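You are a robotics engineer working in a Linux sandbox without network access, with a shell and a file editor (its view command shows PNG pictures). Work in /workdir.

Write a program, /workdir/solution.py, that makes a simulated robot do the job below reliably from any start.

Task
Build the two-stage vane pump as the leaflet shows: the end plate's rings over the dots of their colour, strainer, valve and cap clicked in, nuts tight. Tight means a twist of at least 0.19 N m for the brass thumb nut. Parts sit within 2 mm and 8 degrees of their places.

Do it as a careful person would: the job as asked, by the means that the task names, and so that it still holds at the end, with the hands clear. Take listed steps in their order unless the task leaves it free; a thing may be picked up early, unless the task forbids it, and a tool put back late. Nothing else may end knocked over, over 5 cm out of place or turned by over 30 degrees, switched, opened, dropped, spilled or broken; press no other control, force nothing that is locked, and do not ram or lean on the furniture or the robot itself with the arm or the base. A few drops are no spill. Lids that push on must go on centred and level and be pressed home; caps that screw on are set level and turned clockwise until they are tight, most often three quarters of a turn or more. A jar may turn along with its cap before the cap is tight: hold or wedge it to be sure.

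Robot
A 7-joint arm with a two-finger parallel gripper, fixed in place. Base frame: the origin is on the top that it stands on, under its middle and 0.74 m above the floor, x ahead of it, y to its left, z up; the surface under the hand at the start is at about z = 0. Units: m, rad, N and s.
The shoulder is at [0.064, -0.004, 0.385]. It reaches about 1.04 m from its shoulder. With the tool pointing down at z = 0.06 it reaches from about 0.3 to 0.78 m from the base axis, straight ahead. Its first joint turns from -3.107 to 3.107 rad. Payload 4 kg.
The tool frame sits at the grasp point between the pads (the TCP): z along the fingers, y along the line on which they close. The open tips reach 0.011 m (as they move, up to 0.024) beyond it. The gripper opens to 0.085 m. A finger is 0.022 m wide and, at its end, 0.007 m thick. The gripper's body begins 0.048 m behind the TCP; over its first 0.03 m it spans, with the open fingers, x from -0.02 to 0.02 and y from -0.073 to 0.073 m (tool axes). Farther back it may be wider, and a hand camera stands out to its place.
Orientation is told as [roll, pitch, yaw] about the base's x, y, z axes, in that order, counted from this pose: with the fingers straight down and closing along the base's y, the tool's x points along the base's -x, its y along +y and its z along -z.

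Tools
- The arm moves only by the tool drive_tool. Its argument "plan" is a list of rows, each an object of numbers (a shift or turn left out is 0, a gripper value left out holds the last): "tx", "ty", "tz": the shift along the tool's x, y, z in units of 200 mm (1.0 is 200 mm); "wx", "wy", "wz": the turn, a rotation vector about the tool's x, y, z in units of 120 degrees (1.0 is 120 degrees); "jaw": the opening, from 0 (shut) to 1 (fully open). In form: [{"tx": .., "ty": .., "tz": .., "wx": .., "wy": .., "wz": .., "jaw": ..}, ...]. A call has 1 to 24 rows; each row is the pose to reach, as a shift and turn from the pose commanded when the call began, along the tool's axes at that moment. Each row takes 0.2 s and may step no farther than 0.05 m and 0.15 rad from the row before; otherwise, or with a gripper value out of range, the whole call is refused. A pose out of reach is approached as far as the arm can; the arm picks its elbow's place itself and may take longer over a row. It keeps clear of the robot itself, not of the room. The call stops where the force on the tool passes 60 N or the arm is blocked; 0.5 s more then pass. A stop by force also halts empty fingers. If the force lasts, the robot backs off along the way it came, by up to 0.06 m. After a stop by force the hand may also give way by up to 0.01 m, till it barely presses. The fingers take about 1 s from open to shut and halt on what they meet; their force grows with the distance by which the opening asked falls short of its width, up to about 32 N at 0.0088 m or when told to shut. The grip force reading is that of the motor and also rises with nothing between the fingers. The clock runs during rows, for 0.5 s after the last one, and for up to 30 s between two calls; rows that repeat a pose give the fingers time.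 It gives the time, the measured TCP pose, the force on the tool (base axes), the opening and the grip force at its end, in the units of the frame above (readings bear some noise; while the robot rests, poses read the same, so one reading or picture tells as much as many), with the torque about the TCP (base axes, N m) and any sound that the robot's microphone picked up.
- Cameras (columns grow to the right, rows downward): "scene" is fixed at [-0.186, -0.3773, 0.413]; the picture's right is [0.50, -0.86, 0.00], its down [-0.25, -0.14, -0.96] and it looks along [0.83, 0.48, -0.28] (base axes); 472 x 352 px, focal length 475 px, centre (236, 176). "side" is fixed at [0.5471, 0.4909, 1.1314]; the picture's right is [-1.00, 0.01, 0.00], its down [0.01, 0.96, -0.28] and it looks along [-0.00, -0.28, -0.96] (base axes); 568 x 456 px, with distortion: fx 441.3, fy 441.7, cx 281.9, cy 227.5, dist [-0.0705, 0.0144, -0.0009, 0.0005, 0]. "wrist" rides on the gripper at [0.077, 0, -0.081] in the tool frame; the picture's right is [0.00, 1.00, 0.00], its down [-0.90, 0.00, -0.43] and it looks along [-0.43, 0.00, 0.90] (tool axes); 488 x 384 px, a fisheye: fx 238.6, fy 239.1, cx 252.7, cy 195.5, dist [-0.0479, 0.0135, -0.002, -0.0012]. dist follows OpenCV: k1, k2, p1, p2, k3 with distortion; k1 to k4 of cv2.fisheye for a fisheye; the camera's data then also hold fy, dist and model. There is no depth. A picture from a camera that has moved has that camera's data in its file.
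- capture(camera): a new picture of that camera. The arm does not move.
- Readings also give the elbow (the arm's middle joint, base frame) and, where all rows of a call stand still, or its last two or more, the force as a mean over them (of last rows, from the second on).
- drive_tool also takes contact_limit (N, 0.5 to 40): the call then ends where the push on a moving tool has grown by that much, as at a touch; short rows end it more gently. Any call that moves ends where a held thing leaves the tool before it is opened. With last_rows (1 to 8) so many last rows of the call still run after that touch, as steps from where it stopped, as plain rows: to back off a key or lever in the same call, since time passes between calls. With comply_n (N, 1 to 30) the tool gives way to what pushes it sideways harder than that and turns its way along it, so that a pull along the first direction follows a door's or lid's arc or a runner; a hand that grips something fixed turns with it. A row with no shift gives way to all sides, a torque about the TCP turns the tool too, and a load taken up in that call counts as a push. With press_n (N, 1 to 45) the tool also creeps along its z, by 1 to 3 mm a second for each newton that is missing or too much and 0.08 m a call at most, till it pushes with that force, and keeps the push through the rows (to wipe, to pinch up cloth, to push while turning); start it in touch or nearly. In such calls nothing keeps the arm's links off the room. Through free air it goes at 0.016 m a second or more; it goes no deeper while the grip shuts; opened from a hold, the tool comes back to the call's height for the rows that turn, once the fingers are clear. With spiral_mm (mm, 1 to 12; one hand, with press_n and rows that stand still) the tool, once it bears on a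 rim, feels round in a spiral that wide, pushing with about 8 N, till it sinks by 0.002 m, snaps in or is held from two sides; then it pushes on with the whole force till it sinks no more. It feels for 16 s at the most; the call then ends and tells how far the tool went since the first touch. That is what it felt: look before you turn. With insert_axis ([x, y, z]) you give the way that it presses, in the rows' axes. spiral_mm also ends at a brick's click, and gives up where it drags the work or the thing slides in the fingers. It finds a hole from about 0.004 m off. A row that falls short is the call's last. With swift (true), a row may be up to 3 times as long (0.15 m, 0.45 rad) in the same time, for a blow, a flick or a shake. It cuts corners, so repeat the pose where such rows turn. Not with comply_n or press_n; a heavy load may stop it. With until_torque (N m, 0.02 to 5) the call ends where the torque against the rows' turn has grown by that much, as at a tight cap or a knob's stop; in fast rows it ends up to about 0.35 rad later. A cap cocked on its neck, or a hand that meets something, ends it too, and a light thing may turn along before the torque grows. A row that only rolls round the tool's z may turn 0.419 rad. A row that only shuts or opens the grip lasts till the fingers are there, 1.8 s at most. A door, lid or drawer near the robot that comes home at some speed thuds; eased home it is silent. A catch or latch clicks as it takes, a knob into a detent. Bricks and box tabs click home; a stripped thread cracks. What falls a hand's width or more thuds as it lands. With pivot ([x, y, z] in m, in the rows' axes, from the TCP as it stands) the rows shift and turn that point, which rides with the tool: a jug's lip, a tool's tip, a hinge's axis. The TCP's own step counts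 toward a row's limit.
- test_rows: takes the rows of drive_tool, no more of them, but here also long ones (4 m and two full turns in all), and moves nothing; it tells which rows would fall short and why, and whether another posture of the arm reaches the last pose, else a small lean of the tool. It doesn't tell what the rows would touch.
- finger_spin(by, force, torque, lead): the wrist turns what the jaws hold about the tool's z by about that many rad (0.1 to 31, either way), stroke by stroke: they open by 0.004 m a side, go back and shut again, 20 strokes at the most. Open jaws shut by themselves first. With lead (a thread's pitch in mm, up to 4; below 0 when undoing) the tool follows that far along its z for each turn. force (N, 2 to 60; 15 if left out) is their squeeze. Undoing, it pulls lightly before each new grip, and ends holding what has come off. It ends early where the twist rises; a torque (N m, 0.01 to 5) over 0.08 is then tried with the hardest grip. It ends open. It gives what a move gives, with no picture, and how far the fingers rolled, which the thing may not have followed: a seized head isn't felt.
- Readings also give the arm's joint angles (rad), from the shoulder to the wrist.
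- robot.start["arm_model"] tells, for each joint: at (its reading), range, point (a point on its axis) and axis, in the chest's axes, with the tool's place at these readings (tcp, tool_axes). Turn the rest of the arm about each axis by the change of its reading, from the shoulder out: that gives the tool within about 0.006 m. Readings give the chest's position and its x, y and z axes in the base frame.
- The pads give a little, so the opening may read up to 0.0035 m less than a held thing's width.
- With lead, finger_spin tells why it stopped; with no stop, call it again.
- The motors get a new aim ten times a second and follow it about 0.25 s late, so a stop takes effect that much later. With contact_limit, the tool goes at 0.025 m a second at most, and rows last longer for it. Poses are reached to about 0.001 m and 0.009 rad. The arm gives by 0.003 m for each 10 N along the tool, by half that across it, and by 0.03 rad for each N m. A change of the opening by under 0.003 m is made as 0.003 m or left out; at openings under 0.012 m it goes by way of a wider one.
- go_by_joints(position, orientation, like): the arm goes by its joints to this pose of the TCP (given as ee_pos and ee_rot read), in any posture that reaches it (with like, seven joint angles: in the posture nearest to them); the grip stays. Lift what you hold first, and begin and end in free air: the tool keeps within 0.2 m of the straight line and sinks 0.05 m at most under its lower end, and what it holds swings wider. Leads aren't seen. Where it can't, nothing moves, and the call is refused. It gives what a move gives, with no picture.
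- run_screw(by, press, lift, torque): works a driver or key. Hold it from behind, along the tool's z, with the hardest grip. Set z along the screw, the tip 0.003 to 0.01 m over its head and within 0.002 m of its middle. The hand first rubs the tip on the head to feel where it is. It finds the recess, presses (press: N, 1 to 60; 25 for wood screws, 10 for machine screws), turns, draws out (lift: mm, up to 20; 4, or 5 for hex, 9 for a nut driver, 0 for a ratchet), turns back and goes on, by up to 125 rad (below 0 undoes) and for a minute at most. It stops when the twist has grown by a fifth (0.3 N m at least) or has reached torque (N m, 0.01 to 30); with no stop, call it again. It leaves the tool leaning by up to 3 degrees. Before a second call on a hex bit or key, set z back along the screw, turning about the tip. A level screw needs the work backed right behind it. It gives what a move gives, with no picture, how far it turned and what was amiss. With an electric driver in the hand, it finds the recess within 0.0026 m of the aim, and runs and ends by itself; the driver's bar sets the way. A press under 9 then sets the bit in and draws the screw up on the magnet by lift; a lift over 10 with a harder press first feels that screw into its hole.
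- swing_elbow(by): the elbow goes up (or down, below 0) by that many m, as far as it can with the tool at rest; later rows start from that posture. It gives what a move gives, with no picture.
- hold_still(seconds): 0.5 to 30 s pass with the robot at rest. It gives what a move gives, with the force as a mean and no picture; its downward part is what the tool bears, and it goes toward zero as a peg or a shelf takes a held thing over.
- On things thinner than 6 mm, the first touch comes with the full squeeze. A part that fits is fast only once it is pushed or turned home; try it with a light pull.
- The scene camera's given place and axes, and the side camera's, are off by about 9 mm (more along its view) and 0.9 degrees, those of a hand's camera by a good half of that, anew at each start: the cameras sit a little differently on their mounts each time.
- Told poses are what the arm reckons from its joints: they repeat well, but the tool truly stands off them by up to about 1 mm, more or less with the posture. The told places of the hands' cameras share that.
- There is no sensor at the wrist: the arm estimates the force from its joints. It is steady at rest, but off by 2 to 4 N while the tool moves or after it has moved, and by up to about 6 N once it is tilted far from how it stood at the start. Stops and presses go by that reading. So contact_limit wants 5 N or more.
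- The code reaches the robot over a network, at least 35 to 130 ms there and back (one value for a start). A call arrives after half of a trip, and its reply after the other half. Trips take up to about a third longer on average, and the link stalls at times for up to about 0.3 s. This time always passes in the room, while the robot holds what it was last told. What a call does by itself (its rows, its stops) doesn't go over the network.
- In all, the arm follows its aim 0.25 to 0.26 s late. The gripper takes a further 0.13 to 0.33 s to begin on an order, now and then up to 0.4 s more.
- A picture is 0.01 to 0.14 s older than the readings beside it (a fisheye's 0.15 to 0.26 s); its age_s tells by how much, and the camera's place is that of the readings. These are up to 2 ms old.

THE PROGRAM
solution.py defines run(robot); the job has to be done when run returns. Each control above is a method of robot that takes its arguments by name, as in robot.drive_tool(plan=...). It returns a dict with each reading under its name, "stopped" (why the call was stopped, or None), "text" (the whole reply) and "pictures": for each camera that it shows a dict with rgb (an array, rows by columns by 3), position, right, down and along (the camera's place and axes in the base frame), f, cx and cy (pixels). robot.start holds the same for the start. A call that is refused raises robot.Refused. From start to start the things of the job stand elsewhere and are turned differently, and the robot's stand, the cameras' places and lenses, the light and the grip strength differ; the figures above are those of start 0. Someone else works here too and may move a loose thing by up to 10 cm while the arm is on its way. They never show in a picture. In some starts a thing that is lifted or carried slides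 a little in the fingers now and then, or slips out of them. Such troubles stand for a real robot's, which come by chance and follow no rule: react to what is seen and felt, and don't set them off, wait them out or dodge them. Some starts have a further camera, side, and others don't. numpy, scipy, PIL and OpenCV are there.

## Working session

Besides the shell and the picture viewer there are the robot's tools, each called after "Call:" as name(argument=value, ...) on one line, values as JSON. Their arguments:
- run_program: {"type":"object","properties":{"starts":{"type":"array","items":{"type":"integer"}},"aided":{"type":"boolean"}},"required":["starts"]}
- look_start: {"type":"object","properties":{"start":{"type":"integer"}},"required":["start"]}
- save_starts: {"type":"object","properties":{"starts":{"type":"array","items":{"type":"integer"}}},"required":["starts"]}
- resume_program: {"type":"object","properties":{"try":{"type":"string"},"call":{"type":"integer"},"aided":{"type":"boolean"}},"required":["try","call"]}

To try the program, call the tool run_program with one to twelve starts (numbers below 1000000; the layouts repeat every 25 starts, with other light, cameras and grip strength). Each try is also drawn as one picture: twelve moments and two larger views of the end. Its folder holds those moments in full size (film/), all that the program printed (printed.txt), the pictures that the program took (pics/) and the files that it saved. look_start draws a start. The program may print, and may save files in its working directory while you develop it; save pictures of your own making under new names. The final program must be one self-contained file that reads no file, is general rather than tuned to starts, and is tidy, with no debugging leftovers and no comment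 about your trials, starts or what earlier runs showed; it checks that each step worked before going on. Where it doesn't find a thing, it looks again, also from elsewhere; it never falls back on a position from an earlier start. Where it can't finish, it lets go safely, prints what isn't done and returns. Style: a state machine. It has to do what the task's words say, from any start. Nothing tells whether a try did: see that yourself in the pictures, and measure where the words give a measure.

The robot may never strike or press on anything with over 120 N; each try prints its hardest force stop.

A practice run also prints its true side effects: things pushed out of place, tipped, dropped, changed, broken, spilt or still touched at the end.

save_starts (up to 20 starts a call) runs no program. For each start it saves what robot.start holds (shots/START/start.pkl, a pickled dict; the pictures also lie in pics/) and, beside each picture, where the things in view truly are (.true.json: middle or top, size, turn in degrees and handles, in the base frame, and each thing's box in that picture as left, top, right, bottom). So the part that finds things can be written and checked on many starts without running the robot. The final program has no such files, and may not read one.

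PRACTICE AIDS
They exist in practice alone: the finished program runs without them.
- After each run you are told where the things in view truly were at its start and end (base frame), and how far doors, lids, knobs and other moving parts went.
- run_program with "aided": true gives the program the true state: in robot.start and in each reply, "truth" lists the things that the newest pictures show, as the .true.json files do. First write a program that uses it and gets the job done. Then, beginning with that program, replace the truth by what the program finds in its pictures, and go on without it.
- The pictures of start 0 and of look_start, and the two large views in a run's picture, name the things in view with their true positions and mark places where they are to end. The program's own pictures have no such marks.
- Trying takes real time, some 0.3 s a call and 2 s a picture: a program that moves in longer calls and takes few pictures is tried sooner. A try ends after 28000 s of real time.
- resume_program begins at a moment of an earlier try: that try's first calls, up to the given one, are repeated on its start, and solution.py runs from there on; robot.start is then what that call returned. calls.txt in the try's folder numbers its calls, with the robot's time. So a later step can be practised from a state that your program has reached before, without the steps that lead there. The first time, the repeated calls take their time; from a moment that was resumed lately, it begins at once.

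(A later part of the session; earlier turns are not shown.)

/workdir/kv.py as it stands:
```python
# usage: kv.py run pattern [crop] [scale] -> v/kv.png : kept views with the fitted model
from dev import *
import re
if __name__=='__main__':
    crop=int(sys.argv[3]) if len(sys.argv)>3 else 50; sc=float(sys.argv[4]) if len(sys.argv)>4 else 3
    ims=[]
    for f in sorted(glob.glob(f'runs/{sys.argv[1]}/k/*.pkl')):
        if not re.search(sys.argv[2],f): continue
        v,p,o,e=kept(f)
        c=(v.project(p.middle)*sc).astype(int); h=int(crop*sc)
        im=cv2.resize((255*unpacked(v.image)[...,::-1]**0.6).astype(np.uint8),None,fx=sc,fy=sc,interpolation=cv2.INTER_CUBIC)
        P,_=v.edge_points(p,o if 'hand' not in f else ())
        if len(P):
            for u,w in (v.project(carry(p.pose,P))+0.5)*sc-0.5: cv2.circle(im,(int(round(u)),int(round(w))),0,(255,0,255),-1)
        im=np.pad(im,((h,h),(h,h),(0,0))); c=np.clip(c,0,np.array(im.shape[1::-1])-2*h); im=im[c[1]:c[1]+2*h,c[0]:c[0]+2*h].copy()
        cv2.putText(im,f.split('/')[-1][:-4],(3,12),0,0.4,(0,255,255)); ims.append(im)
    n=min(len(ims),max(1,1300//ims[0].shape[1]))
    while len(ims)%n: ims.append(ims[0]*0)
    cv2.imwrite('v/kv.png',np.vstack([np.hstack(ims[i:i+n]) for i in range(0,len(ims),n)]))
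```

```bash
cd /workdir && cat src/e_find.py
```

```text
# ---------------------------------------------------------------------------------------------
# Finding things
# ---------------------------------------------------------------------------------------------

WORK_AREA = (0.62, 0.36)    # things are looked for so far along and across the base
WHOLE_BENCH = (0.62, 0.48)  # and so far when one of them is lost
TALLEST_CLUTTER = 0.125


def edge_field(image, floor):
    """Edge directions as (cos, sin) of twice their angle, scaled to one where they are strong."""
    image = image.reshape(*image.shape[:2], -1)
    along, across = (cv2.Sobel(image, -1, *order, scale=1 / 8).reshape(image.shape)
                     for order in ((1, 0), (0, 1)))
    edges = np.dstack([np.sum(along ** 2 - across ** 2, 2), np.sum(2 * along * across, 2)])
    return edges / (np.linalg.norm(edges, axis=2, keepdims=True) + floor ** 2)


class Mosaic:
    """Several views laid over each other on level planes, in a frame that stands on the bench."""

    def __init__(self, views, frame, half, cell, screens=()):
        self.views, self.frame, self.cell, self.screens = views, frame, cell, screens
        self.low = -np.array(half)
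        self.grid = plan_grid(self.low, half, cell).astype(np.float32)
        self.layers = {}

    def cell_of(self, points):
        return (points[..., :2] - self.low) / self.cell - 0.5

    def window(self, place, reach):
        centre = carry(inverse(self.frame), place)
        low, high = np.maximum(self.cell_of(centre + [[-reach], [reach]]), 0).astype(int)
        return slice(low[1], high[1]), slice(low[0], high[0])

    def screened(self, eye, height):
        """The cells of a plane that the screens hide from an eye."""
        mask = np.zeros(self.grid.shape[:2], np.uint8)
        for body in self.screens:
            for block in body.shape.solids:
                points = carry(inverse(self.frame) @ body.pose, block.hull)
                levels = points[:, 2]
                points = points[(levels > height + 2 * MM) & (levels < eye[2] - 20 * MM)]
                if len(points):
                    points = eye + (points - eye) * (height - eye[2]) / (points[:, 2:] - eye[2])
                    hull = cv2.convexHull(self.cell_of(points).astype(np.int32))
                    cv2.fillConvexPoly(mask, hull, 1)
        return cv2.dilate(mask, np.ones((3, 3))) > 0

    def sightings(self, height):
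        """For each view: its window in the grid, the pixels of those cells and their weights."""
        for view in self.views:
            eye = carry(inverse(self.frame), view.eye)
            window = self.window(view.eye, 1.3 * eye[2])
            cells = self.grid[window]
            if min(cells.shape[:2]) < 3:
                continue
            points = np.dstack([cells, np.full_like(cells[..., 0], height)])
            to_camera = (inverse(view.pose) @ self.frame).astype("f4")
            pixels = view.camera.project(carry(to_camera, points))
            weight = (eye[2] / np.linalg.norm(points - eye.astype("f4"), axis=2)) ** 5
            weight *= sample(view.usable, pixels) > 0.99
            yield view, window, pixels, weight * ~self.screened(eye, height)[window]

    def layer(self, height):
        """The edge field and the paints on the plane at about a height; zero where none sees it."""
        level = round(height / (2 * self.cell))
        if level not in self.layers:
            sums = np.zeros((*self.grid.shape[:2], 3 + len(PAINTS)), np.float32)
            for view, window, pixels, weight in self.sightings(2 * self.cell * level):
                edges = edge_field(sample(view.tones, pixels), 0.03)
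                values = np.dstack([edges, sample(view.paints, pixels), np.ones_like(weight)])
                sums[window] += weight[..., None] * values
            sums /= sums[..., -1:] + 0.02
            self.layers[level] = [packed(sums[..., k], np.int8) for k in range(2 + len(PAINTS))]
        return self.layers[level]

    def matches(self, kind, pose, count):
        """The likeliest bodies of a kind that lie as at a pose, but shifted and turned.

        Each comes with a score for the outline and paint of a level cut near its top.
        """
        body = Body(kind, pose)
        height = cut_height(body)
        layer = self.layer(height)
        *edges, strange, paint = (unpacked(layer[k]) for k in (0, 1, 2, 2 + paint_index(kind)))
        planes = (*edges, (2 * paint + strange) / 3 if kind in PAINT_OF else paint)
        best, turns = np.zeros((2, *paint.shape), np.float32)
        for angle in search_angles(body, 2 * self.cell):
            kernels = cut_kernels(Body(kind, turn(z=angle) @ pose), height - 0.5 * MM, self.cell)
            score = sum(cv2.filter2D(plane, -1, kernel, borderType=cv2.BORDER_CONSTANT)
                        for plane, kernel in zip(planes, kernels))
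            turns[score > best] = angle
            best = np.maximum(best, score)
        peaks = np.argwhere((best == ndimage.maximum_filter(best, 7)) & (best > 0.15))
        peaks = sorted(map(tuple, peaks), key=lambda cell: -best[cell])[:count]
        spots = [self.frame @ level_pose(*self.grid[cell], 0, turns[cell]) for cell in peaks]
        return [(best[cell], Body(kind, spot @ pose)) for cell, spot in zip(peaks, spots)]

    def strange_cells(self):
        """The cells of the bench's top that look like something else from most sides."""
        strange, seen = np.zeros((2, *self.grid.shape[:2]), np.float32)
        for view, window, pixels, weight in self.sightings(4 * MM):
            strange[window] += (weight > 0) * (sample(view.paints, pixels)[..., 0] > 0.5)
            seen[window] += weight > 0
        return (seen > 1) & (strange > 0.7 * seen)


def is_unexplained(points, known):
    """Which points stand over no known body's footprint."""
    footprints = cKDTree(np.vstack([body.skin[:, :2] for body in known]))
    return footprints.query(points[..., :2])[0] > 10 * MM


def find_clutter(views, base, area, known):
    """Points round the things that have no model: the wider one is, the taller it may be."""
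    mosaic = Mosaic(views, base.pose, area, 3 * MM, known)
    cells = carry(base.pose, np.pad(mosaic.grid, ((0, 0), (0, 0), (0, 1))))
    solid = ndimage.binary_opening(mosaic.strange_cells() & is_unexplained(cells, known))
    groups, count = ndimage.label(ndimage.binary_dilation(solid, iterations=8))
    solid = ndimage.binary_erosion(ndimage.binary_dilation(solid, iterations=4), iterations=3)
    points = [np.zeros((0, 3))]
    for patch in (solid & (groups == group + 1) for group in range(count)):
        height = min(TALLEST_CLUTTER, 2.5 * mosaic.cell * np.sqrt(patch.sum()))
        rim = cells[::2, ::2][(patch & ~ndimage.binary_erosion(patch, iterations=2))[::2, ::2]]
        points += [rim + rise * UP for rise in np.arange(4 * MM, height, 10 * MM)]
        points.append(cells[::4, ::4][patch[::4, ::4]] + height * UP)
    return np.vstack(points)


def paint_index(kind):
    return PAINTS.index(PAINT_OF.get(kind, "grey"))


def cut_height(body):
    """The height at which a body's outline looks most alike from all sides."""
    if body.kind in ROUND and attitude(body) == LYING:
        return body.middle[2]
    points = body.skin
    reach = np.linalg.norm((points - body.middle)[:, :2], axis=1)
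    return 38 * MM if body.kind == "base" else points[reach > 0.98 * reach.max(), 2].max()


def search_angles(body, step):
    """The turns at which a body's outline differs by about a step."""
    if body.kind in ROUND and attitude(body) != LYING and not repeat_angle(body.kind):
        return [0.0]
    period = 2 * np.pi if body.kind in ONE_WAY_UP and attitude(body) == LYING else np.pi
    return period * spread(period * body.shape.span, step, least=8)


def cut_kernels(body, height, cell):
    """Weights for the edge field and the paint round a body whose middle is over the origin."""
    reach = (np.ceil(body.shape.span / cell) + 4.5) * cell
    cells = plan_grid((-reach, -reach), (reach, reach), cell)
    outside = body.distance(np.dstack([cells, np.full_like(cells[..., 0], height)]))
    inside = (outside < 0).astype(np.float32)
    ring = cv2.dilate(inside, np.ones((7, 7))) - cv2.dilate(inside, np.ones((3, 3)))
    slope = edge_field(cv2.GaussianBlur(inside, (0, 0), 0.7), 0.25)
    slope /= 2 * np.linalg.norm(slope, axis=2).sum()
    return slope[..., 0], slope[..., 1], (inside / inside.sum() - ring / ring.sum()) / 2


def rest_poses(kind, height):
    """The poses in which a thing can rest at a height, with its middle over the origin."""
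    poses = [np.eye(4)]
    if kind in ONE_WAY_UP & ROUND:
        poses.append(turn(x=np.pi))
    if kind in ROUND or kind in VANES:
        poses.append(turn(y=np.pi / 2))
    if kind in VANES or "stator" in kind:
        poses.append(turn(x=np.pi / 2))
    return [resting(kind, pose, height * UP) for pose in poses]


def best_views(body, views, others, count):
    """The views that show most of a body, and largest."""
    points = body.skin[body.skin[:, 2] > body.middle[2] - 1 * MM]
    points = points[::1 + len(points) // 30]
    views = sorted(views, key=lambda view: np.linalg.norm(view.eye - body.middle))[:2 * count]
    merits = [view.sees(points, others).mean() / np.linalg.norm(view.eye - body.middle) ** 2
              for view in views]
    return [views[k] for k in np.argsort(merits)[::-1][:count] if merits[k] > 0.2 * max(merits)]


def paint_share(body, points, paint, views, others=()):
    """How much of what the views show of some points on a body has a paint."""
    shares = [np.zeros(1)]
    for view in views:
        hidden = body.shape.hides(points, carry(inverse(body.pose), view.eye))
        shown = carry(body.pose, points[~hidden])
        shown = shown[view.sees(shown, others)]
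        if len(shown):
            shares.append(sample(view.paints, view.project(shown)[None])[0, :, PAINTS.index(paint)])
    return np.concatenate(shares).mean()


def red_side(body, points, views, others=()):
    """The side (1 or -1, along x) on which marks at mirrored points are red; 0 if it is unclear."""
    near, far = (paint_share(body, points * [side, 1, 1], "red", views, others) for side in (1, -1))
    return int(np.sign(near - far)) if abs(near - far) > 0.1 else 0


def is_other_way_up(nut, view, others):
    """Whether a close view belies which end of a nut is up: its plain head or its stepped neck."""
    is_inverted, way = attitude(nut) == INVERTED, view.eye - nut.middle
    if attitude(nut) == LYING or way[2] < 0.6 * np.linalg.norm(way):
        return False
    upright = Body(nut.kind, flipped(nut.kind, nut.pose) if is_inverted else nut.pose)
    refine(upright, [view], others, doubt=(4, 4, 0, 0, 0, 0))
    spokes = carry(upright.pose, NUT_SPOKES)
    spokes = spokes[view.sees(spokes[:, 0], others) & view.sees(spokes[:, -1], others)]
    if len(spokes) < len(NUT_SPOKES) / 2:
        return False
    light = np.log(sample(view.image, view.project(spokes)).mean(axis=2) + 0.04)
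    has_neck = np.abs(np.diff(light)).max(axis=1).mean() > 0.06
    return has_neck != is_inverted


def likeness(body, views, others):
    """How well a body's silhouette covers the patch of its paint in the views, from 0 to 1."""
    hits = total = 1e-3
    for view in views:
        distance = np.linalg.norm(view.eye - body.middle)
        reach = 1.15 * view.camera.focal * (body.shape.span + 8 * MM) / distance
        pixels = view.project(body.middle) + plan_grid(-reach, reach, reach[0] / 18).reshape(-1, 2)
        behind = view.at_height(pixels, -1 * MM)
        ways = (behind - view.eye) / np.linalg.norm(behind - view.eye, axis=1, keepdims=True)
        inside, rim, near = (body.hides(behind, view.eye, margin * MM) for margin in (-0.5, 1.5, 7))
        near[near] = view.sees(view.eye + distance * ways[near])
        total += 0.5 * np.sum(near & inside)
        near[near] = view.sees(view.eye + distance * ways[near], others)
        backed = near.copy()
        backed[near] = ~view.sees(behind[near], others)
        paints = sample(view.paints, pixels[None])[0]
        strange, own = paints[:, 0], paints[:, paint_index(body.kind)]
        if body.kind in PAINT_OF:
            hit, spill = np.where(backed, own, (own + strange) / 2), np.where(backed, own, strange)
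        else:
            hit, spill = np.where(backed, 0.6 * own, own), np.where(backed, 0, strange)
        hits += hit[near & inside].sum()
        total += 0.5 * np.sum(near & inside) + spill[near & ~rim].sum()
    return hits / (total + 10)


def locate_in_hand(kind, hold, view):
    """A held part's pose in the tool frame, which is about the hold unless the part has slid.

    Only a large part shows enough of itself to tell that it has slid far along the fingers.
    """
    doubt = (1, 0.5, 1.5, 0.3, 2, 2 if "rotor" in kind else 0.3)
    part = Body(kind, view.tool @ hold)
    fit = refine(part, [view], doubt=doubt, axes=view.tool)
    if fit.count > 150 and fit.support < 0.5:
        slid = Body(kind, view.tool @ shift(z=7 * MM) @ hold)
        if refine(slid, [view], doubt=doubt, axes=view.tool).support > fit.support + 0.15:
            part = slid
    return inverse(view.tool) @ part.pose


def neighbours(body, bodies, reach):
    reach += body.shape.span
    return [other for other in bodies if other is not body
            and np.linalg.norm(other.middle - body.middle) < other.shape.span + reach]


def overlap(first, second):
    """How deep two bodies reach into each other."""
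    return -min(first.distance(second.skin).min(), second.distance(first.skin).min())


def locate_base(views, screens):
    """The body that is most like the pump's base in some views, and its fit."""
    centre = np.mean([view.eye for view in views], axis=0)
    mosaic = Mosaic(views, shift(*centre[:2]), (0.6, 0.6), 3 * MM, screens)
    found = [(0.0, None)]
    for _, match in mosaic.matches("base", np.eye(4), 3):
        for angle in (0, np.pi):
            base = Body("base", match.pose @ turn(z=angle))
            fit = refine(base, views, screens, (8, 8, 4, 1, 1, 5), (WIDE, WIDE, NARROW))
            face = base.shape.skin[np.abs(base.shape.skin[:, 2] - 30 * MM) < 9 * MM]
            found.append((fit.support * paint_share(base, face, "teal", views, screens), base))
    return max(found, key=lambda f: f[0])


def locate_leaflet(views, base, screens):
    """The leaning leaflet that stands beside the base, and the support of its fit."""
    along = np.linspace(-0.2, 0.2, 9)
    paper = [(x, 0, z) for x in along for z in (0.012, 0.04, 0.1)]
    sides = [(x, 0, z) for x in (-0.22, 0.22) for z in (0.02, 0.04, 0.06)]
    lean = turn(x=-LEAFLET_LEAN)
    points = np.vstack([carry(lean, np.array(paper + sides)), [(x, -0.008, 0) for x in along]])
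    counts = len(paper), len(sides), len(along)
    weights = np.repeat(np.divide((1, -0.5, -0.5), counts), counts)
    spots = raised(plan_grid((-0.2, 0.08), (0.2, 0.4), 8 * MM).reshape(-1, 2), 0.0)
    found = []
    for side, angle in itertools.product((0, np.pi), np.arange(-15, 16, 2.5) * DEG):
        frame = base.pose @ turn(z=side + angle)
        values = np.zeros((2, len(spots), len(points)))
        for view in views:
            pixels = view.project(carry(frame, spots[:, None] + points))
            shown = view.camera.shows(pixels) * sample(view.usable, pixels)
            values += shown * sample(view.paints, pixels)[..., 0], shown
        score = (values[0] + 0.05) / (values[1] + 0.1) @ weights
        found.append((score.max(), frame @ shift(*spots[score.argmax()]) @ lean))
    leaflet = Body("leaflet", max(found, key=lambda f: f[0])[1])
    fit = refine(leaflet, views, screens, doubt=(10, 10, 0, 0, 0, 3), rounds=(WIDE, WIDE, NARROW))
    return fit.support, leaflet


SLABS = ("tall stator", "short stator", "middle plate", "end plate")
FIXTURES = ("valve holder", "vane holder", "plate rest")
SMALL_PARTS = (*sorted(ROUND), *sorted(VANES))
SHELVES = {"base": 7.2 * MM, "vane holder": 8 * MM, "valve holder": 8 * MM, "plate rest": 12 * MM}


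def sort_of(kind):
    return kind and kind.split()[-1]


def is_double(first, second):
    """Whether two bodies are the same thing, found twice."""
    return sort_of(first.kind) == sort_of(second.kind) and any(
        np.mean(one.distance(other.skin) < 1 * MM) > 0.45
        for one, other in ((first, second), (second, first)))


class Finder:
    """Finds the loose things in a set of views, the large ones first.

    A part that has gone astray is also looked for on top of the other things.
    """

    def __init__(self, views, base, area, fixed, astray=None):
        self.views, self.fixed, self.astray = views, fixed, astray
        self.floor = base.pose[2, 3]
        self.coarse, self.fine = (Mosaic(views, base.pose, area, cell, fixed)
                                  for cell in (3 * MM, 1.5 * MM))
        self.found, self.hints, self.close_ups = [], (), {}

    def find(self, kinds, hints=()):
        """The best bodies for a list of kinds that don't overlap.

        A hint that still fits well saves the search, and one that fits a little stands in if the
        search finds nothing; but not so for the sort of part that has gone astray.
        """
        missing, self.hints = list(kinds), hints
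        for tier in (SLABS, FIXTURES, SMALL_PARTS):
            judged = self.judged(Body(hint.kind, hint.pose) for hint in hints if hint.kind in tier)
            trusted = [pair for pair in judged if sort_of(pair[1].kind) != sort_of(self.astray)]
            self.accept(trusted, missing, 0.45)
            judged += self.judged(body for kind in tier if kind in missing
                                  for body in self.guesses(kind))
            self.accept(judged, missing, 0.24)
            covered = [pair for pair in judged if pair[1].kind == "plate rest"]
            self.accept(trusted + covered, missing, 0.12)
        return self.found

    def judged(self, bodies):
        return [(self.judge(body), body) for body in bodies]

    def credit(self, body):
        """How likely a body is in itself: things stay near where they were, and slabs lie flat."""
        near = any(hint.kind == body.kind and np.linalg.norm(hint.middle - body.middle) < 0.15
                   for hint in self.hints)
        on_edge = body.kind in SLABS and attitude(body) == LYING
        return (1.0 if near else 0.7) * (0.7 if on_edge else 1.0)

    def accept(self, judged, missing, least):
        for merit, body in sorted(judged, key=lambda pair: -pair[0] * self.credit(pair[1])):
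            wanted = body.kind in missing and merit > least and body not in self.found
            if wanted and not self.collides(body):
                if merit < 0.45 and body.kind in SMALL_PARTS:
                    rivals = [(merit, body), *self.variants(body)]
                    merit, body = max(rivals, key=lambda pair: pair[0])
                body.merit = merit  # dev
                missing.remove(body.kind)
                self.found.append(body)

    def places(self, kind):
        """Where a kind of thing may rest: a mosaic, a height and how many guesses that is worth."""
        if kind not in SMALL_PARTS:
            yield self.coarse, 0.0, 10
            if kind.endswith("plate") or kind == self.astray:
                yield self.coarse, SHELVES["plate rest"], 10
            return
        yield self.fine, 0.0, 10
        for body in self.fixed + self.found:
            heights = {SHELVES[body.kind]} if body.kind in SHELVES else set()
            if kind == self.astray and body.kind in ("base", *SLABS, *FIXTURES):
                heights.add(38 * MM if body.kind == "base" else body.skin[:, 2].max() - self.floor)
            if heights and body not in self.close_ups:
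                frame = shift(*body.middle[:2], self.floor)
                half = (body.shape.radius + 20 * MM,) * 2
                self.close_ups[body] = Mosaic(self.views, frame, half, 1.5 * MM, self.fixed)
            yield from ((self.close_ups[body], height, 4) for height in heights)

    def guesses(self, kind):
        """Rough poses for a kind of thing."""
        guesses = []
        for mosaic, height, count in self.places(kind):
            matches = [match for pose in rest_poses(kind, height)
                       for match in mosaic.matches(kind, pose, 25)]
            bodies = (body for _, body in sorted(matches, key=lambda match: -match[0])
                      if not self.collides(body, 4 * MM) and self.is_borne(body, 5 * MM))
            guesses += itertools.islice(bodies, count)
        if kind == "plate rest":
            guesses += [Body(kind, plate.pose @ shift(0, side * 45 * MM, self.floor - plate.bottom))
                        for plate in self.found if plate.bottom > 6 * MM for side in (-1, 1)]
        return guesses

    def variants(self, body):
        """A body in its other ways to rest at the same spot, each with its merit."""
        for pose in rest_poses(body.kind, body.bottom):
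            for angle in search_angles(Body(body.kind, pose), 8 * MM):
                other = Body(body.kind, level_pose(*body.middle[:2], 0, angle) @ pose)
                merit = self.judge(other)
                if not self.collides(other):
                    yield merit, other

    def around(self, body, reach=0.0):
        return neighbours(body, self.fixed + self.found, reach)

    def collides(self, body, depth=3 * MM):
        return any(overlap(body, other) > depth or is_double(body, other)
                   for other in self.around(body))

    def touches(self, body, within):
        return any(overlap(body, other) > -within for other in self.around(body))

    def is_borne(self, body, within):
        return body.bottom < self.floor + 2 * MM or body.kind in SLABS or self.touches(body, within)

    def judge(self, body):
        """Fits a body to the views and tells how well its edges and its paint agree with them."""
        others = self.around(body, 80 * MM)
        views = best_views(body, self.views, others, 4)
        loose = body.bottom > self.floor + 2 * MM
        rounds = ((4, 3, 2.5), NARROW)
        fit = refine(body, views, others, (3, 3, 2 * loose, 0, 0, 8), rounds)
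        if body.kind == "end plate":
            side = red_side(body, RING_POINTS, views, others)
            body.pose = (body.pose @ turn(z=np.pi * (side < 0)) if side
                         else flipped(body.kind, body.pose))
            fit = refine(body, views, others, (1, 1, loose, 0, 0, 2), (NARROW,))
        if body.kind == self.astray or (body.kind in SMALL_PARTS and self.touches(body, 1 * MM)):
            tilted = Body(body.kind, body.pose)
            better = refine(tilted, views, others, (2, 2, 2, 8, 8, 8), (WIDE, *rounds))
            if is_askew(tilted) and better.support > fit.support + 0.06:
                body.pose, fit = tilted.pose, better
        return fit.support * likeness(body, views, others) * self.is_borne(body, 2.5 * MM)
```

```bash
cd /workdir && export OMP_NUM_THREADS=1 OPENBLAS_NUM_THREADS=1; python3 kv.py 047_start92 '01(05|27|36)_seat' 70 3; ls runs/047_start92/pics | sed -n 1,200p | tr '\n' ' ' | cut -c1-1500; grep -h "seat .* vane" runs/04[4-7]*/log.txt | awk '{print $7, $9, $11}' | sort -k3 -n | head -40
```

```text
000_scene.json 000_scene.png 000_side.json 000_side.png 000_wrist.json 000_wrist.png 002_wrist.json 002_wrist.png 006_wrist.json 006_wrist.png 010_wrist.json 010_wrist.png 014_wrist.json 014_wrist.png 018_wrist.json 018_wrist.png 024_wrist.json 024_wrist.png 031_wrist.json 031_wrist.png 035_wrist.json 035_wrist.png 038_wrist.json 038_wrist.png 044_wrist.json 044_wrist.png 048_wrist.json 048_wrist.png 051_wrist.json 051_wrist.png 055_wrist.json 055_wrist.png 058_wrist.json 058_wrist.png 062_wrist.json 062_wrist.png 066_wrist.json 066_wrist.png 069_wrist.json 069_wrist.png 073_wrist.json 073_wrist.png 076_wrist.json 076_wrist.png 082_wrist.json 082_wrist.png 093_wrist.json 093_wrist.png 102_wrist.json 102_wrist.png 107_wrist.json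 107_wrist.png 117_wrist.json 117_wrist.png 128_wrist.json 128_wrist.png 133_wrist.json 133_wrist.png 144_wrist.json 144_wrist.png 153_wrist.json 153_wrist.png 156_wrist.json 156_wrist.png 160_wrist.json 160_wrist.png 163_wrist.json 163_wrist.png 170_wrist.json 170_wrist.png 173_wrist.json 173_wrist.png 176_wrist.json 176_wrist.png 180_wrist.json 180_wrist.png 183_wrist.json 183_wrist.png 186_wrist.json 186_wrist.png 190_wrist.json 190_wrist.png 193_wrist.json 193_wrist.png 196_wrist.json 196_wrist.png 199_wrist.json 199_wrist.png 203_wrist.json 203_wrist.png 206_wrist.json 206_wrist.png 209_wrist.json 209_wrist.png 214_wrist.json 214_wrist.png 224_wrist.json 224_wrist.png 245_wrist.json 245_wrist.png 253_wrist.json 253_wrist.png 262_wrist.json 262_wris
0.00 0 0.00
0.00 0 0.00
0.00 0 0.00
0.00 0 0.00
0.00 0 0.00
0.00 0 0.00
0.00 0 0.00
0.00 0 0.00
0.00 0 0.00
0.00 0 0.00
0.00 0 0.00
0.00 0 0.00
0.00 0 0.00
0.00 0 0.00
0.00 0 0.00
0.00 0 0.00
0.16 9 0.00
0.18 6 0.00
0.27 12 0.00
0.27 9 0.00
0.32 16 0.00
0.37 17 0.00
0.37 8 0.00
0.43 13 0.00
0.44 11 0.00
0.48 10 0.00
0.50 13 0.00
0.53 17 0.00
0.54 12 0.00
0.55 16 0.00
0.60 4 0.00
0.63 5 0.00
0.64 7 0.00
0.66 18 0.00
0.67 11 0.00
0.75 11 0.00
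0.76 11 0.00
0.77 6 0.00
0.99 4 0.00
1.00 4 0.00
```

View /workdir/v/kv.png

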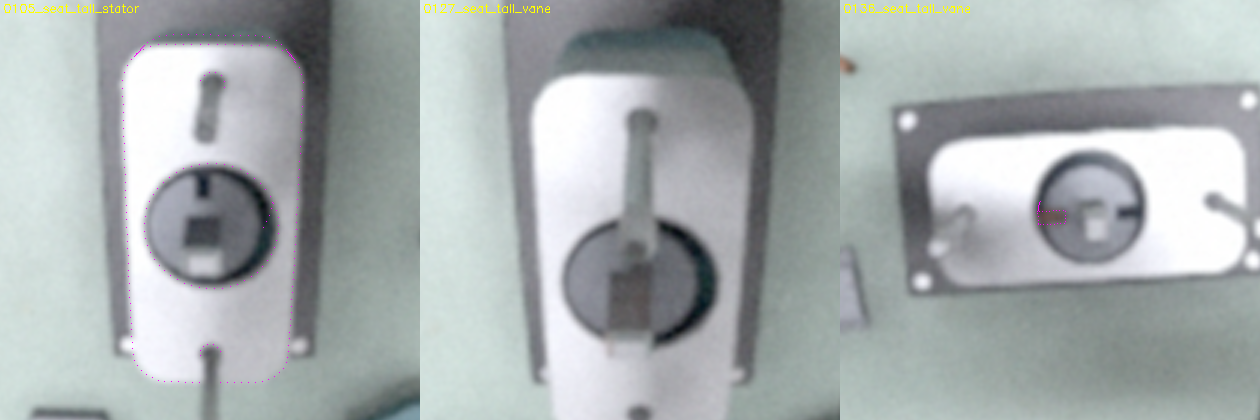

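```bash
cd /workdir && cat x_dev.py; echo; grep -h "seat .* vane" runs/04[0-7]*/log.txt | awk '$9>40{print $4,$11}' | sort -k2 -n | awk '{printf "%s%s ", substr($1,1,1),$2}' | cut -c1-1500; echo; echo EMPTY; grep -h "empty .* vane" runs/04[0-7]*/log.txt | awk '{print $4,$11}' | sort -k2 -nr | awk '{printf "%s%s ", substr($1,1,1),$2}' | cut -c1-700
```

```text
import pickle,os,time,traceback,json
np.set_printoptions(precision=2,suppress=True,linewidth=200)
MAXCALLS=1500; LEGS=open('legs.txt','w'); LOG=open('log.txt','w'); T0=time.time()
class Counted:
    def __init__(s,robot,n=0): s.r=robot; s.n=n; s.start=robot.start; s.Refused=robot.Refused; s.truth={}; s.all={}; s.last=robot.start; s.cpu=time.process_time(); s.limit=n+MAXCALLS
    def __getattr__(s,k):
        f=getattr(s.r,k)
        def call(**a):
            o=f(**a); s.n+=1
            if k=='go_by_joints': print('   route-leg %.1fs'%(o['clock']-s.last['clock']-(time.process_time()-s.cpu)),np.array(o['joint angles'])-s.last['joint angles'],'miss %.2f'%np.abs(np.array(o['joint angles'])-a['like']).max(),file=LEGS,flush=True)
            if 'joint angles' in o: s.last=o; s.cpu=time.process_time()
            if s.n>s.limit: raise SystemError("call limit")
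            if k=='capture' and o.get('truth'): s.truth=o['truth']; s.all.update({(t['name'],tuple(t['centre'])):t for t in s.truth})
            return o
        return call
def _say(self,*a): print(f"   [{self.robot.n} {self.arm.reply['clock']:.0f}s]",*a,file=LOG,flush=True)
def _entering(self,state):
    print(f"{state.__name__} [{self.robot.n} {self.arm.reply['clock']:.0f}s real {time.time()-T0:.0f} cpu {time.process_time():.0f}]",self.steps[0].kind if self.steps else '',file=LOG,flush=True)
    os.makedirs('st',exist_ok=True); r=self.robot; self.robot=self.arm.robot=None
    pickle.dump((state.__name__,{k:v for k,v in self.__dict__.items() if k not in('cal_views','views','exp')}|{'views':[]}),open(f'st/{r.n}.pkl','wb')); self.robot=self.arm.robot=r
def _extra(self):
    skip=('clock','ee_','ft_','finger_','joint','elbow','chest','mean force')
    return ' | '.join(l for l in self.arm.reply['text'].split('\n') if not l.startswith(skip))
NAMES={'steel spacer':'spacer','inlet strainer':'strainer','exhaust valve':'valve','shaft cap':'cap','brass thumb nut':'nut'}
def true_of(self,p):
    T=[t for t in self.robot.truth or [] if NAMES.get(t['name'],t['name'])==p.kind]
    if not T: return ''
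    t=min(T,key=lambda t:np.linalg.norm(p.middle-t['centre'])); return 'true%s tilt %s'%(((t['centre']-p.middle)/MM).round(1),t['tilt'])
def _keep(self,view,name,fit,expected,merit=None):
    p=self.part; F=view.tool if name=='hand' else self.base.pose; e=Body(p.kind,expected)
    self.say(name,p.kind,'sup %.2f n %d'%(fit.support,fit.count),'' if merit is None else 'merit %.2f'%merit,((p.middle-e.middle)@F[:3,:3]/MM).round(1),(turn_of(p.pose@inverse(expected))@F[:3,:3]/DEG).round(1),true_of(self,p))
    os.makedirs('k',exist_ok=True)
    pickle.dump(dict(view=small(view),part=(p.kind,p.pose),expected=expected,base=self.base.pose,truth=self.robot.truth,others=[(b.kind,b.pose) for b in self.others(p)]),open(f'k/{self.robot.n:04d}_{name}_{p.kind.replace(" ","_")}.pkl','wb'))
def _offset(self):
    e=(self.arm.tool@self.hold); t=self.transfer.target; return ((place_of(e)-place_of(t))@self.base.pose[:3,:3]/MM).round(1)
def _surveyed(self,views):
    want=[s.kind for s in self.steps]+list(FIXTURES)
    for b in self.things: want.remove(b.kind)
    self.say('surveyed',len(views),'missing',want,[f'{b.kind} {b.merit:.2f} {attitude(b)}' for b in self.things if b.merit<0.4 and b.kind!='plate rest' or attitude(b)!=STANDING and b.kind not in('valve','strainer')])
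    pickle.dump(dict(views=[small(v) for v in views],base=self.base.pose,leaflet=self.leaflet.pose,built=[(b.kind,b.pose) for b in self.built],things=[(b.kind,b.pose) for b in self.things],clutter=self.clutter[0],truth=list(self.robot.all.values())),open(f'sur{self.surveys}.pkl','wb')); self.robot.all={}
def _negative(self,view):
    if not self.steps: return
    b=Body(self.steps[0].kind,self.seat_of(self.steps[0])); o=self.others(); fit=refine(b,[view],o,doubt=(0.5,0.5,2,0,0,2))
    self.say('empty',b.kind,'sup %.2f n %d merit %.2f'%(fit.support,fit.count,fit.support*likeness(b,[view],o)))
Assembler.negative=_negative; Assembler.offset=_offset; Assembler.surveyed=_surveyed
def small(view): return dict(image=view.raw,tool=view.tool,gap=view.gap,cam=dict(view.camera.__dict__))
Assembler.say=_say; Assembler.entering=_entering; Assembler.extra=_extra; Assembler.keep=_keep
Shape.__reduce__=lambda s: (shape_named,(next(k for k,v in SHAPES.items() if v is s),))
def shape_named(k): return SHAPES.get(k)
def run(robot):
    register()
    res=json.load(open('/workdir/resume.json')) if os.path.exists('/workdir/resume.json') else None
    try:
        if res and robot.start['clock']>0:
            name,d=pickle.load(open(f"/workdir/runs/{res[0]}/st/{res[1]}.pkl",'rb'))
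            a=Assembler.__new__(Assembler); a.__dict__.update(d); a.robot=a.arm.robot=Counted(robot,res[1])
            if len(res)>2: exec(res[2])
            a.run(getattr(a,res[3] if len(res)>3 else name))
        else:
            a=Assembler(Counted(robot)); a.run()
    except Exception:
        traceback.print_exc(file=LOG); LOG.flush(); print('EXC',traceback.format_exc().strip().split('\n')[-1])

_vinit=View.__init__
def _vi(self,camera,picture,gap): _vinit(self,camera,picture,gap); self.raw=picture['rgb']
View.__init__=_vi

t0.07 t0.12 t0.12 t0.13 t0.14 t0.15 t0.15 t0.16 t0.16 t0.17 t0.18 t0.18 t0.18 t0.19 t0.19 t0.19 t0.21 t0.21 t0.21 t0.22 t0.22 t0.22 t0.23 t0.23 t0.23 t0.23 t0.23 t0.24 t0.24 t0.24 t0.24 s0.25 s0.25 t0.25 t0.25 t0.25 t0.25 t0.25 t0.25 t0.26 t0.26 t0.26 t0.26 t0.26 t0.26 t0.26 t0.26 s0.27 t0.27 t0.27 t0.27 t0.27 s0.28 t0.28 t0.28 t0.28 t0.28 t0.28 s0.29 t0.29 t0.30 t0.30 t0.31 t0.31 t0.31 t0.31 t0.31 t0.31 t0.31 s0.32 s0.33 t0.33 t0.33 t0.33 t0.34 t0.34 t0.35 t0.35 s0.37 t0.38 t0.38 t0.39 t0.40 s0.41 s0.41 t0.42 t0.44 t0.46 

EMPTY
s0.03 t0.00 t0.00 t0.00 t0.00 t0.00 t0.00 t0.00 t0.00 t0.00 t0.00 t0.00 t0.00 t0.00 t0.00 t0.00 t0.00 t0.00 t0.00 t0.00 t0.00 t0.00 t0.00 t0.00 t0.00 t0.00 t0.00 t0.00 t0.00 t0.00 t0.00 t0.00 t0.00 t0.00 t0.00 t0.00 t0.00 t0.00 t0.00 t0.00 t0.00 t0.00 t0.00 t0.00 t0.00 t0.00 t0.00 t0.00 t0.00 t0.00 t0.00 t0.00 t0.00 t0.00 t0.00 t0.00 t0.00 t0.00 t0.00 t0.00 t0.00 t0.00 t0.00 t0.00 t0.00 t0.00 t0.00 t0.00 t0.00 t0.00 t0.00 t0.00 t0.00 t0.00 t0.00 t0.00 t0.00 t0.00 t0.00 t0.00 t0.00 t0.00 t0.00 t0.00 t0.00 t0.00 t0.00 t0.00 t0.00 t0.00 t0.00 t0.00 t0.00 t0.00 t0.00 t0.00 t0.00 t0.00 t0.00 t0.00 s0.00 s0.00 s0.00 s0.00 s0.00 s0.00 s0.00 s0.00 s0.00 s0.00 s0.00 s0.00 s0.00 s0.00 s0.00 s0.00 s0.0
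```

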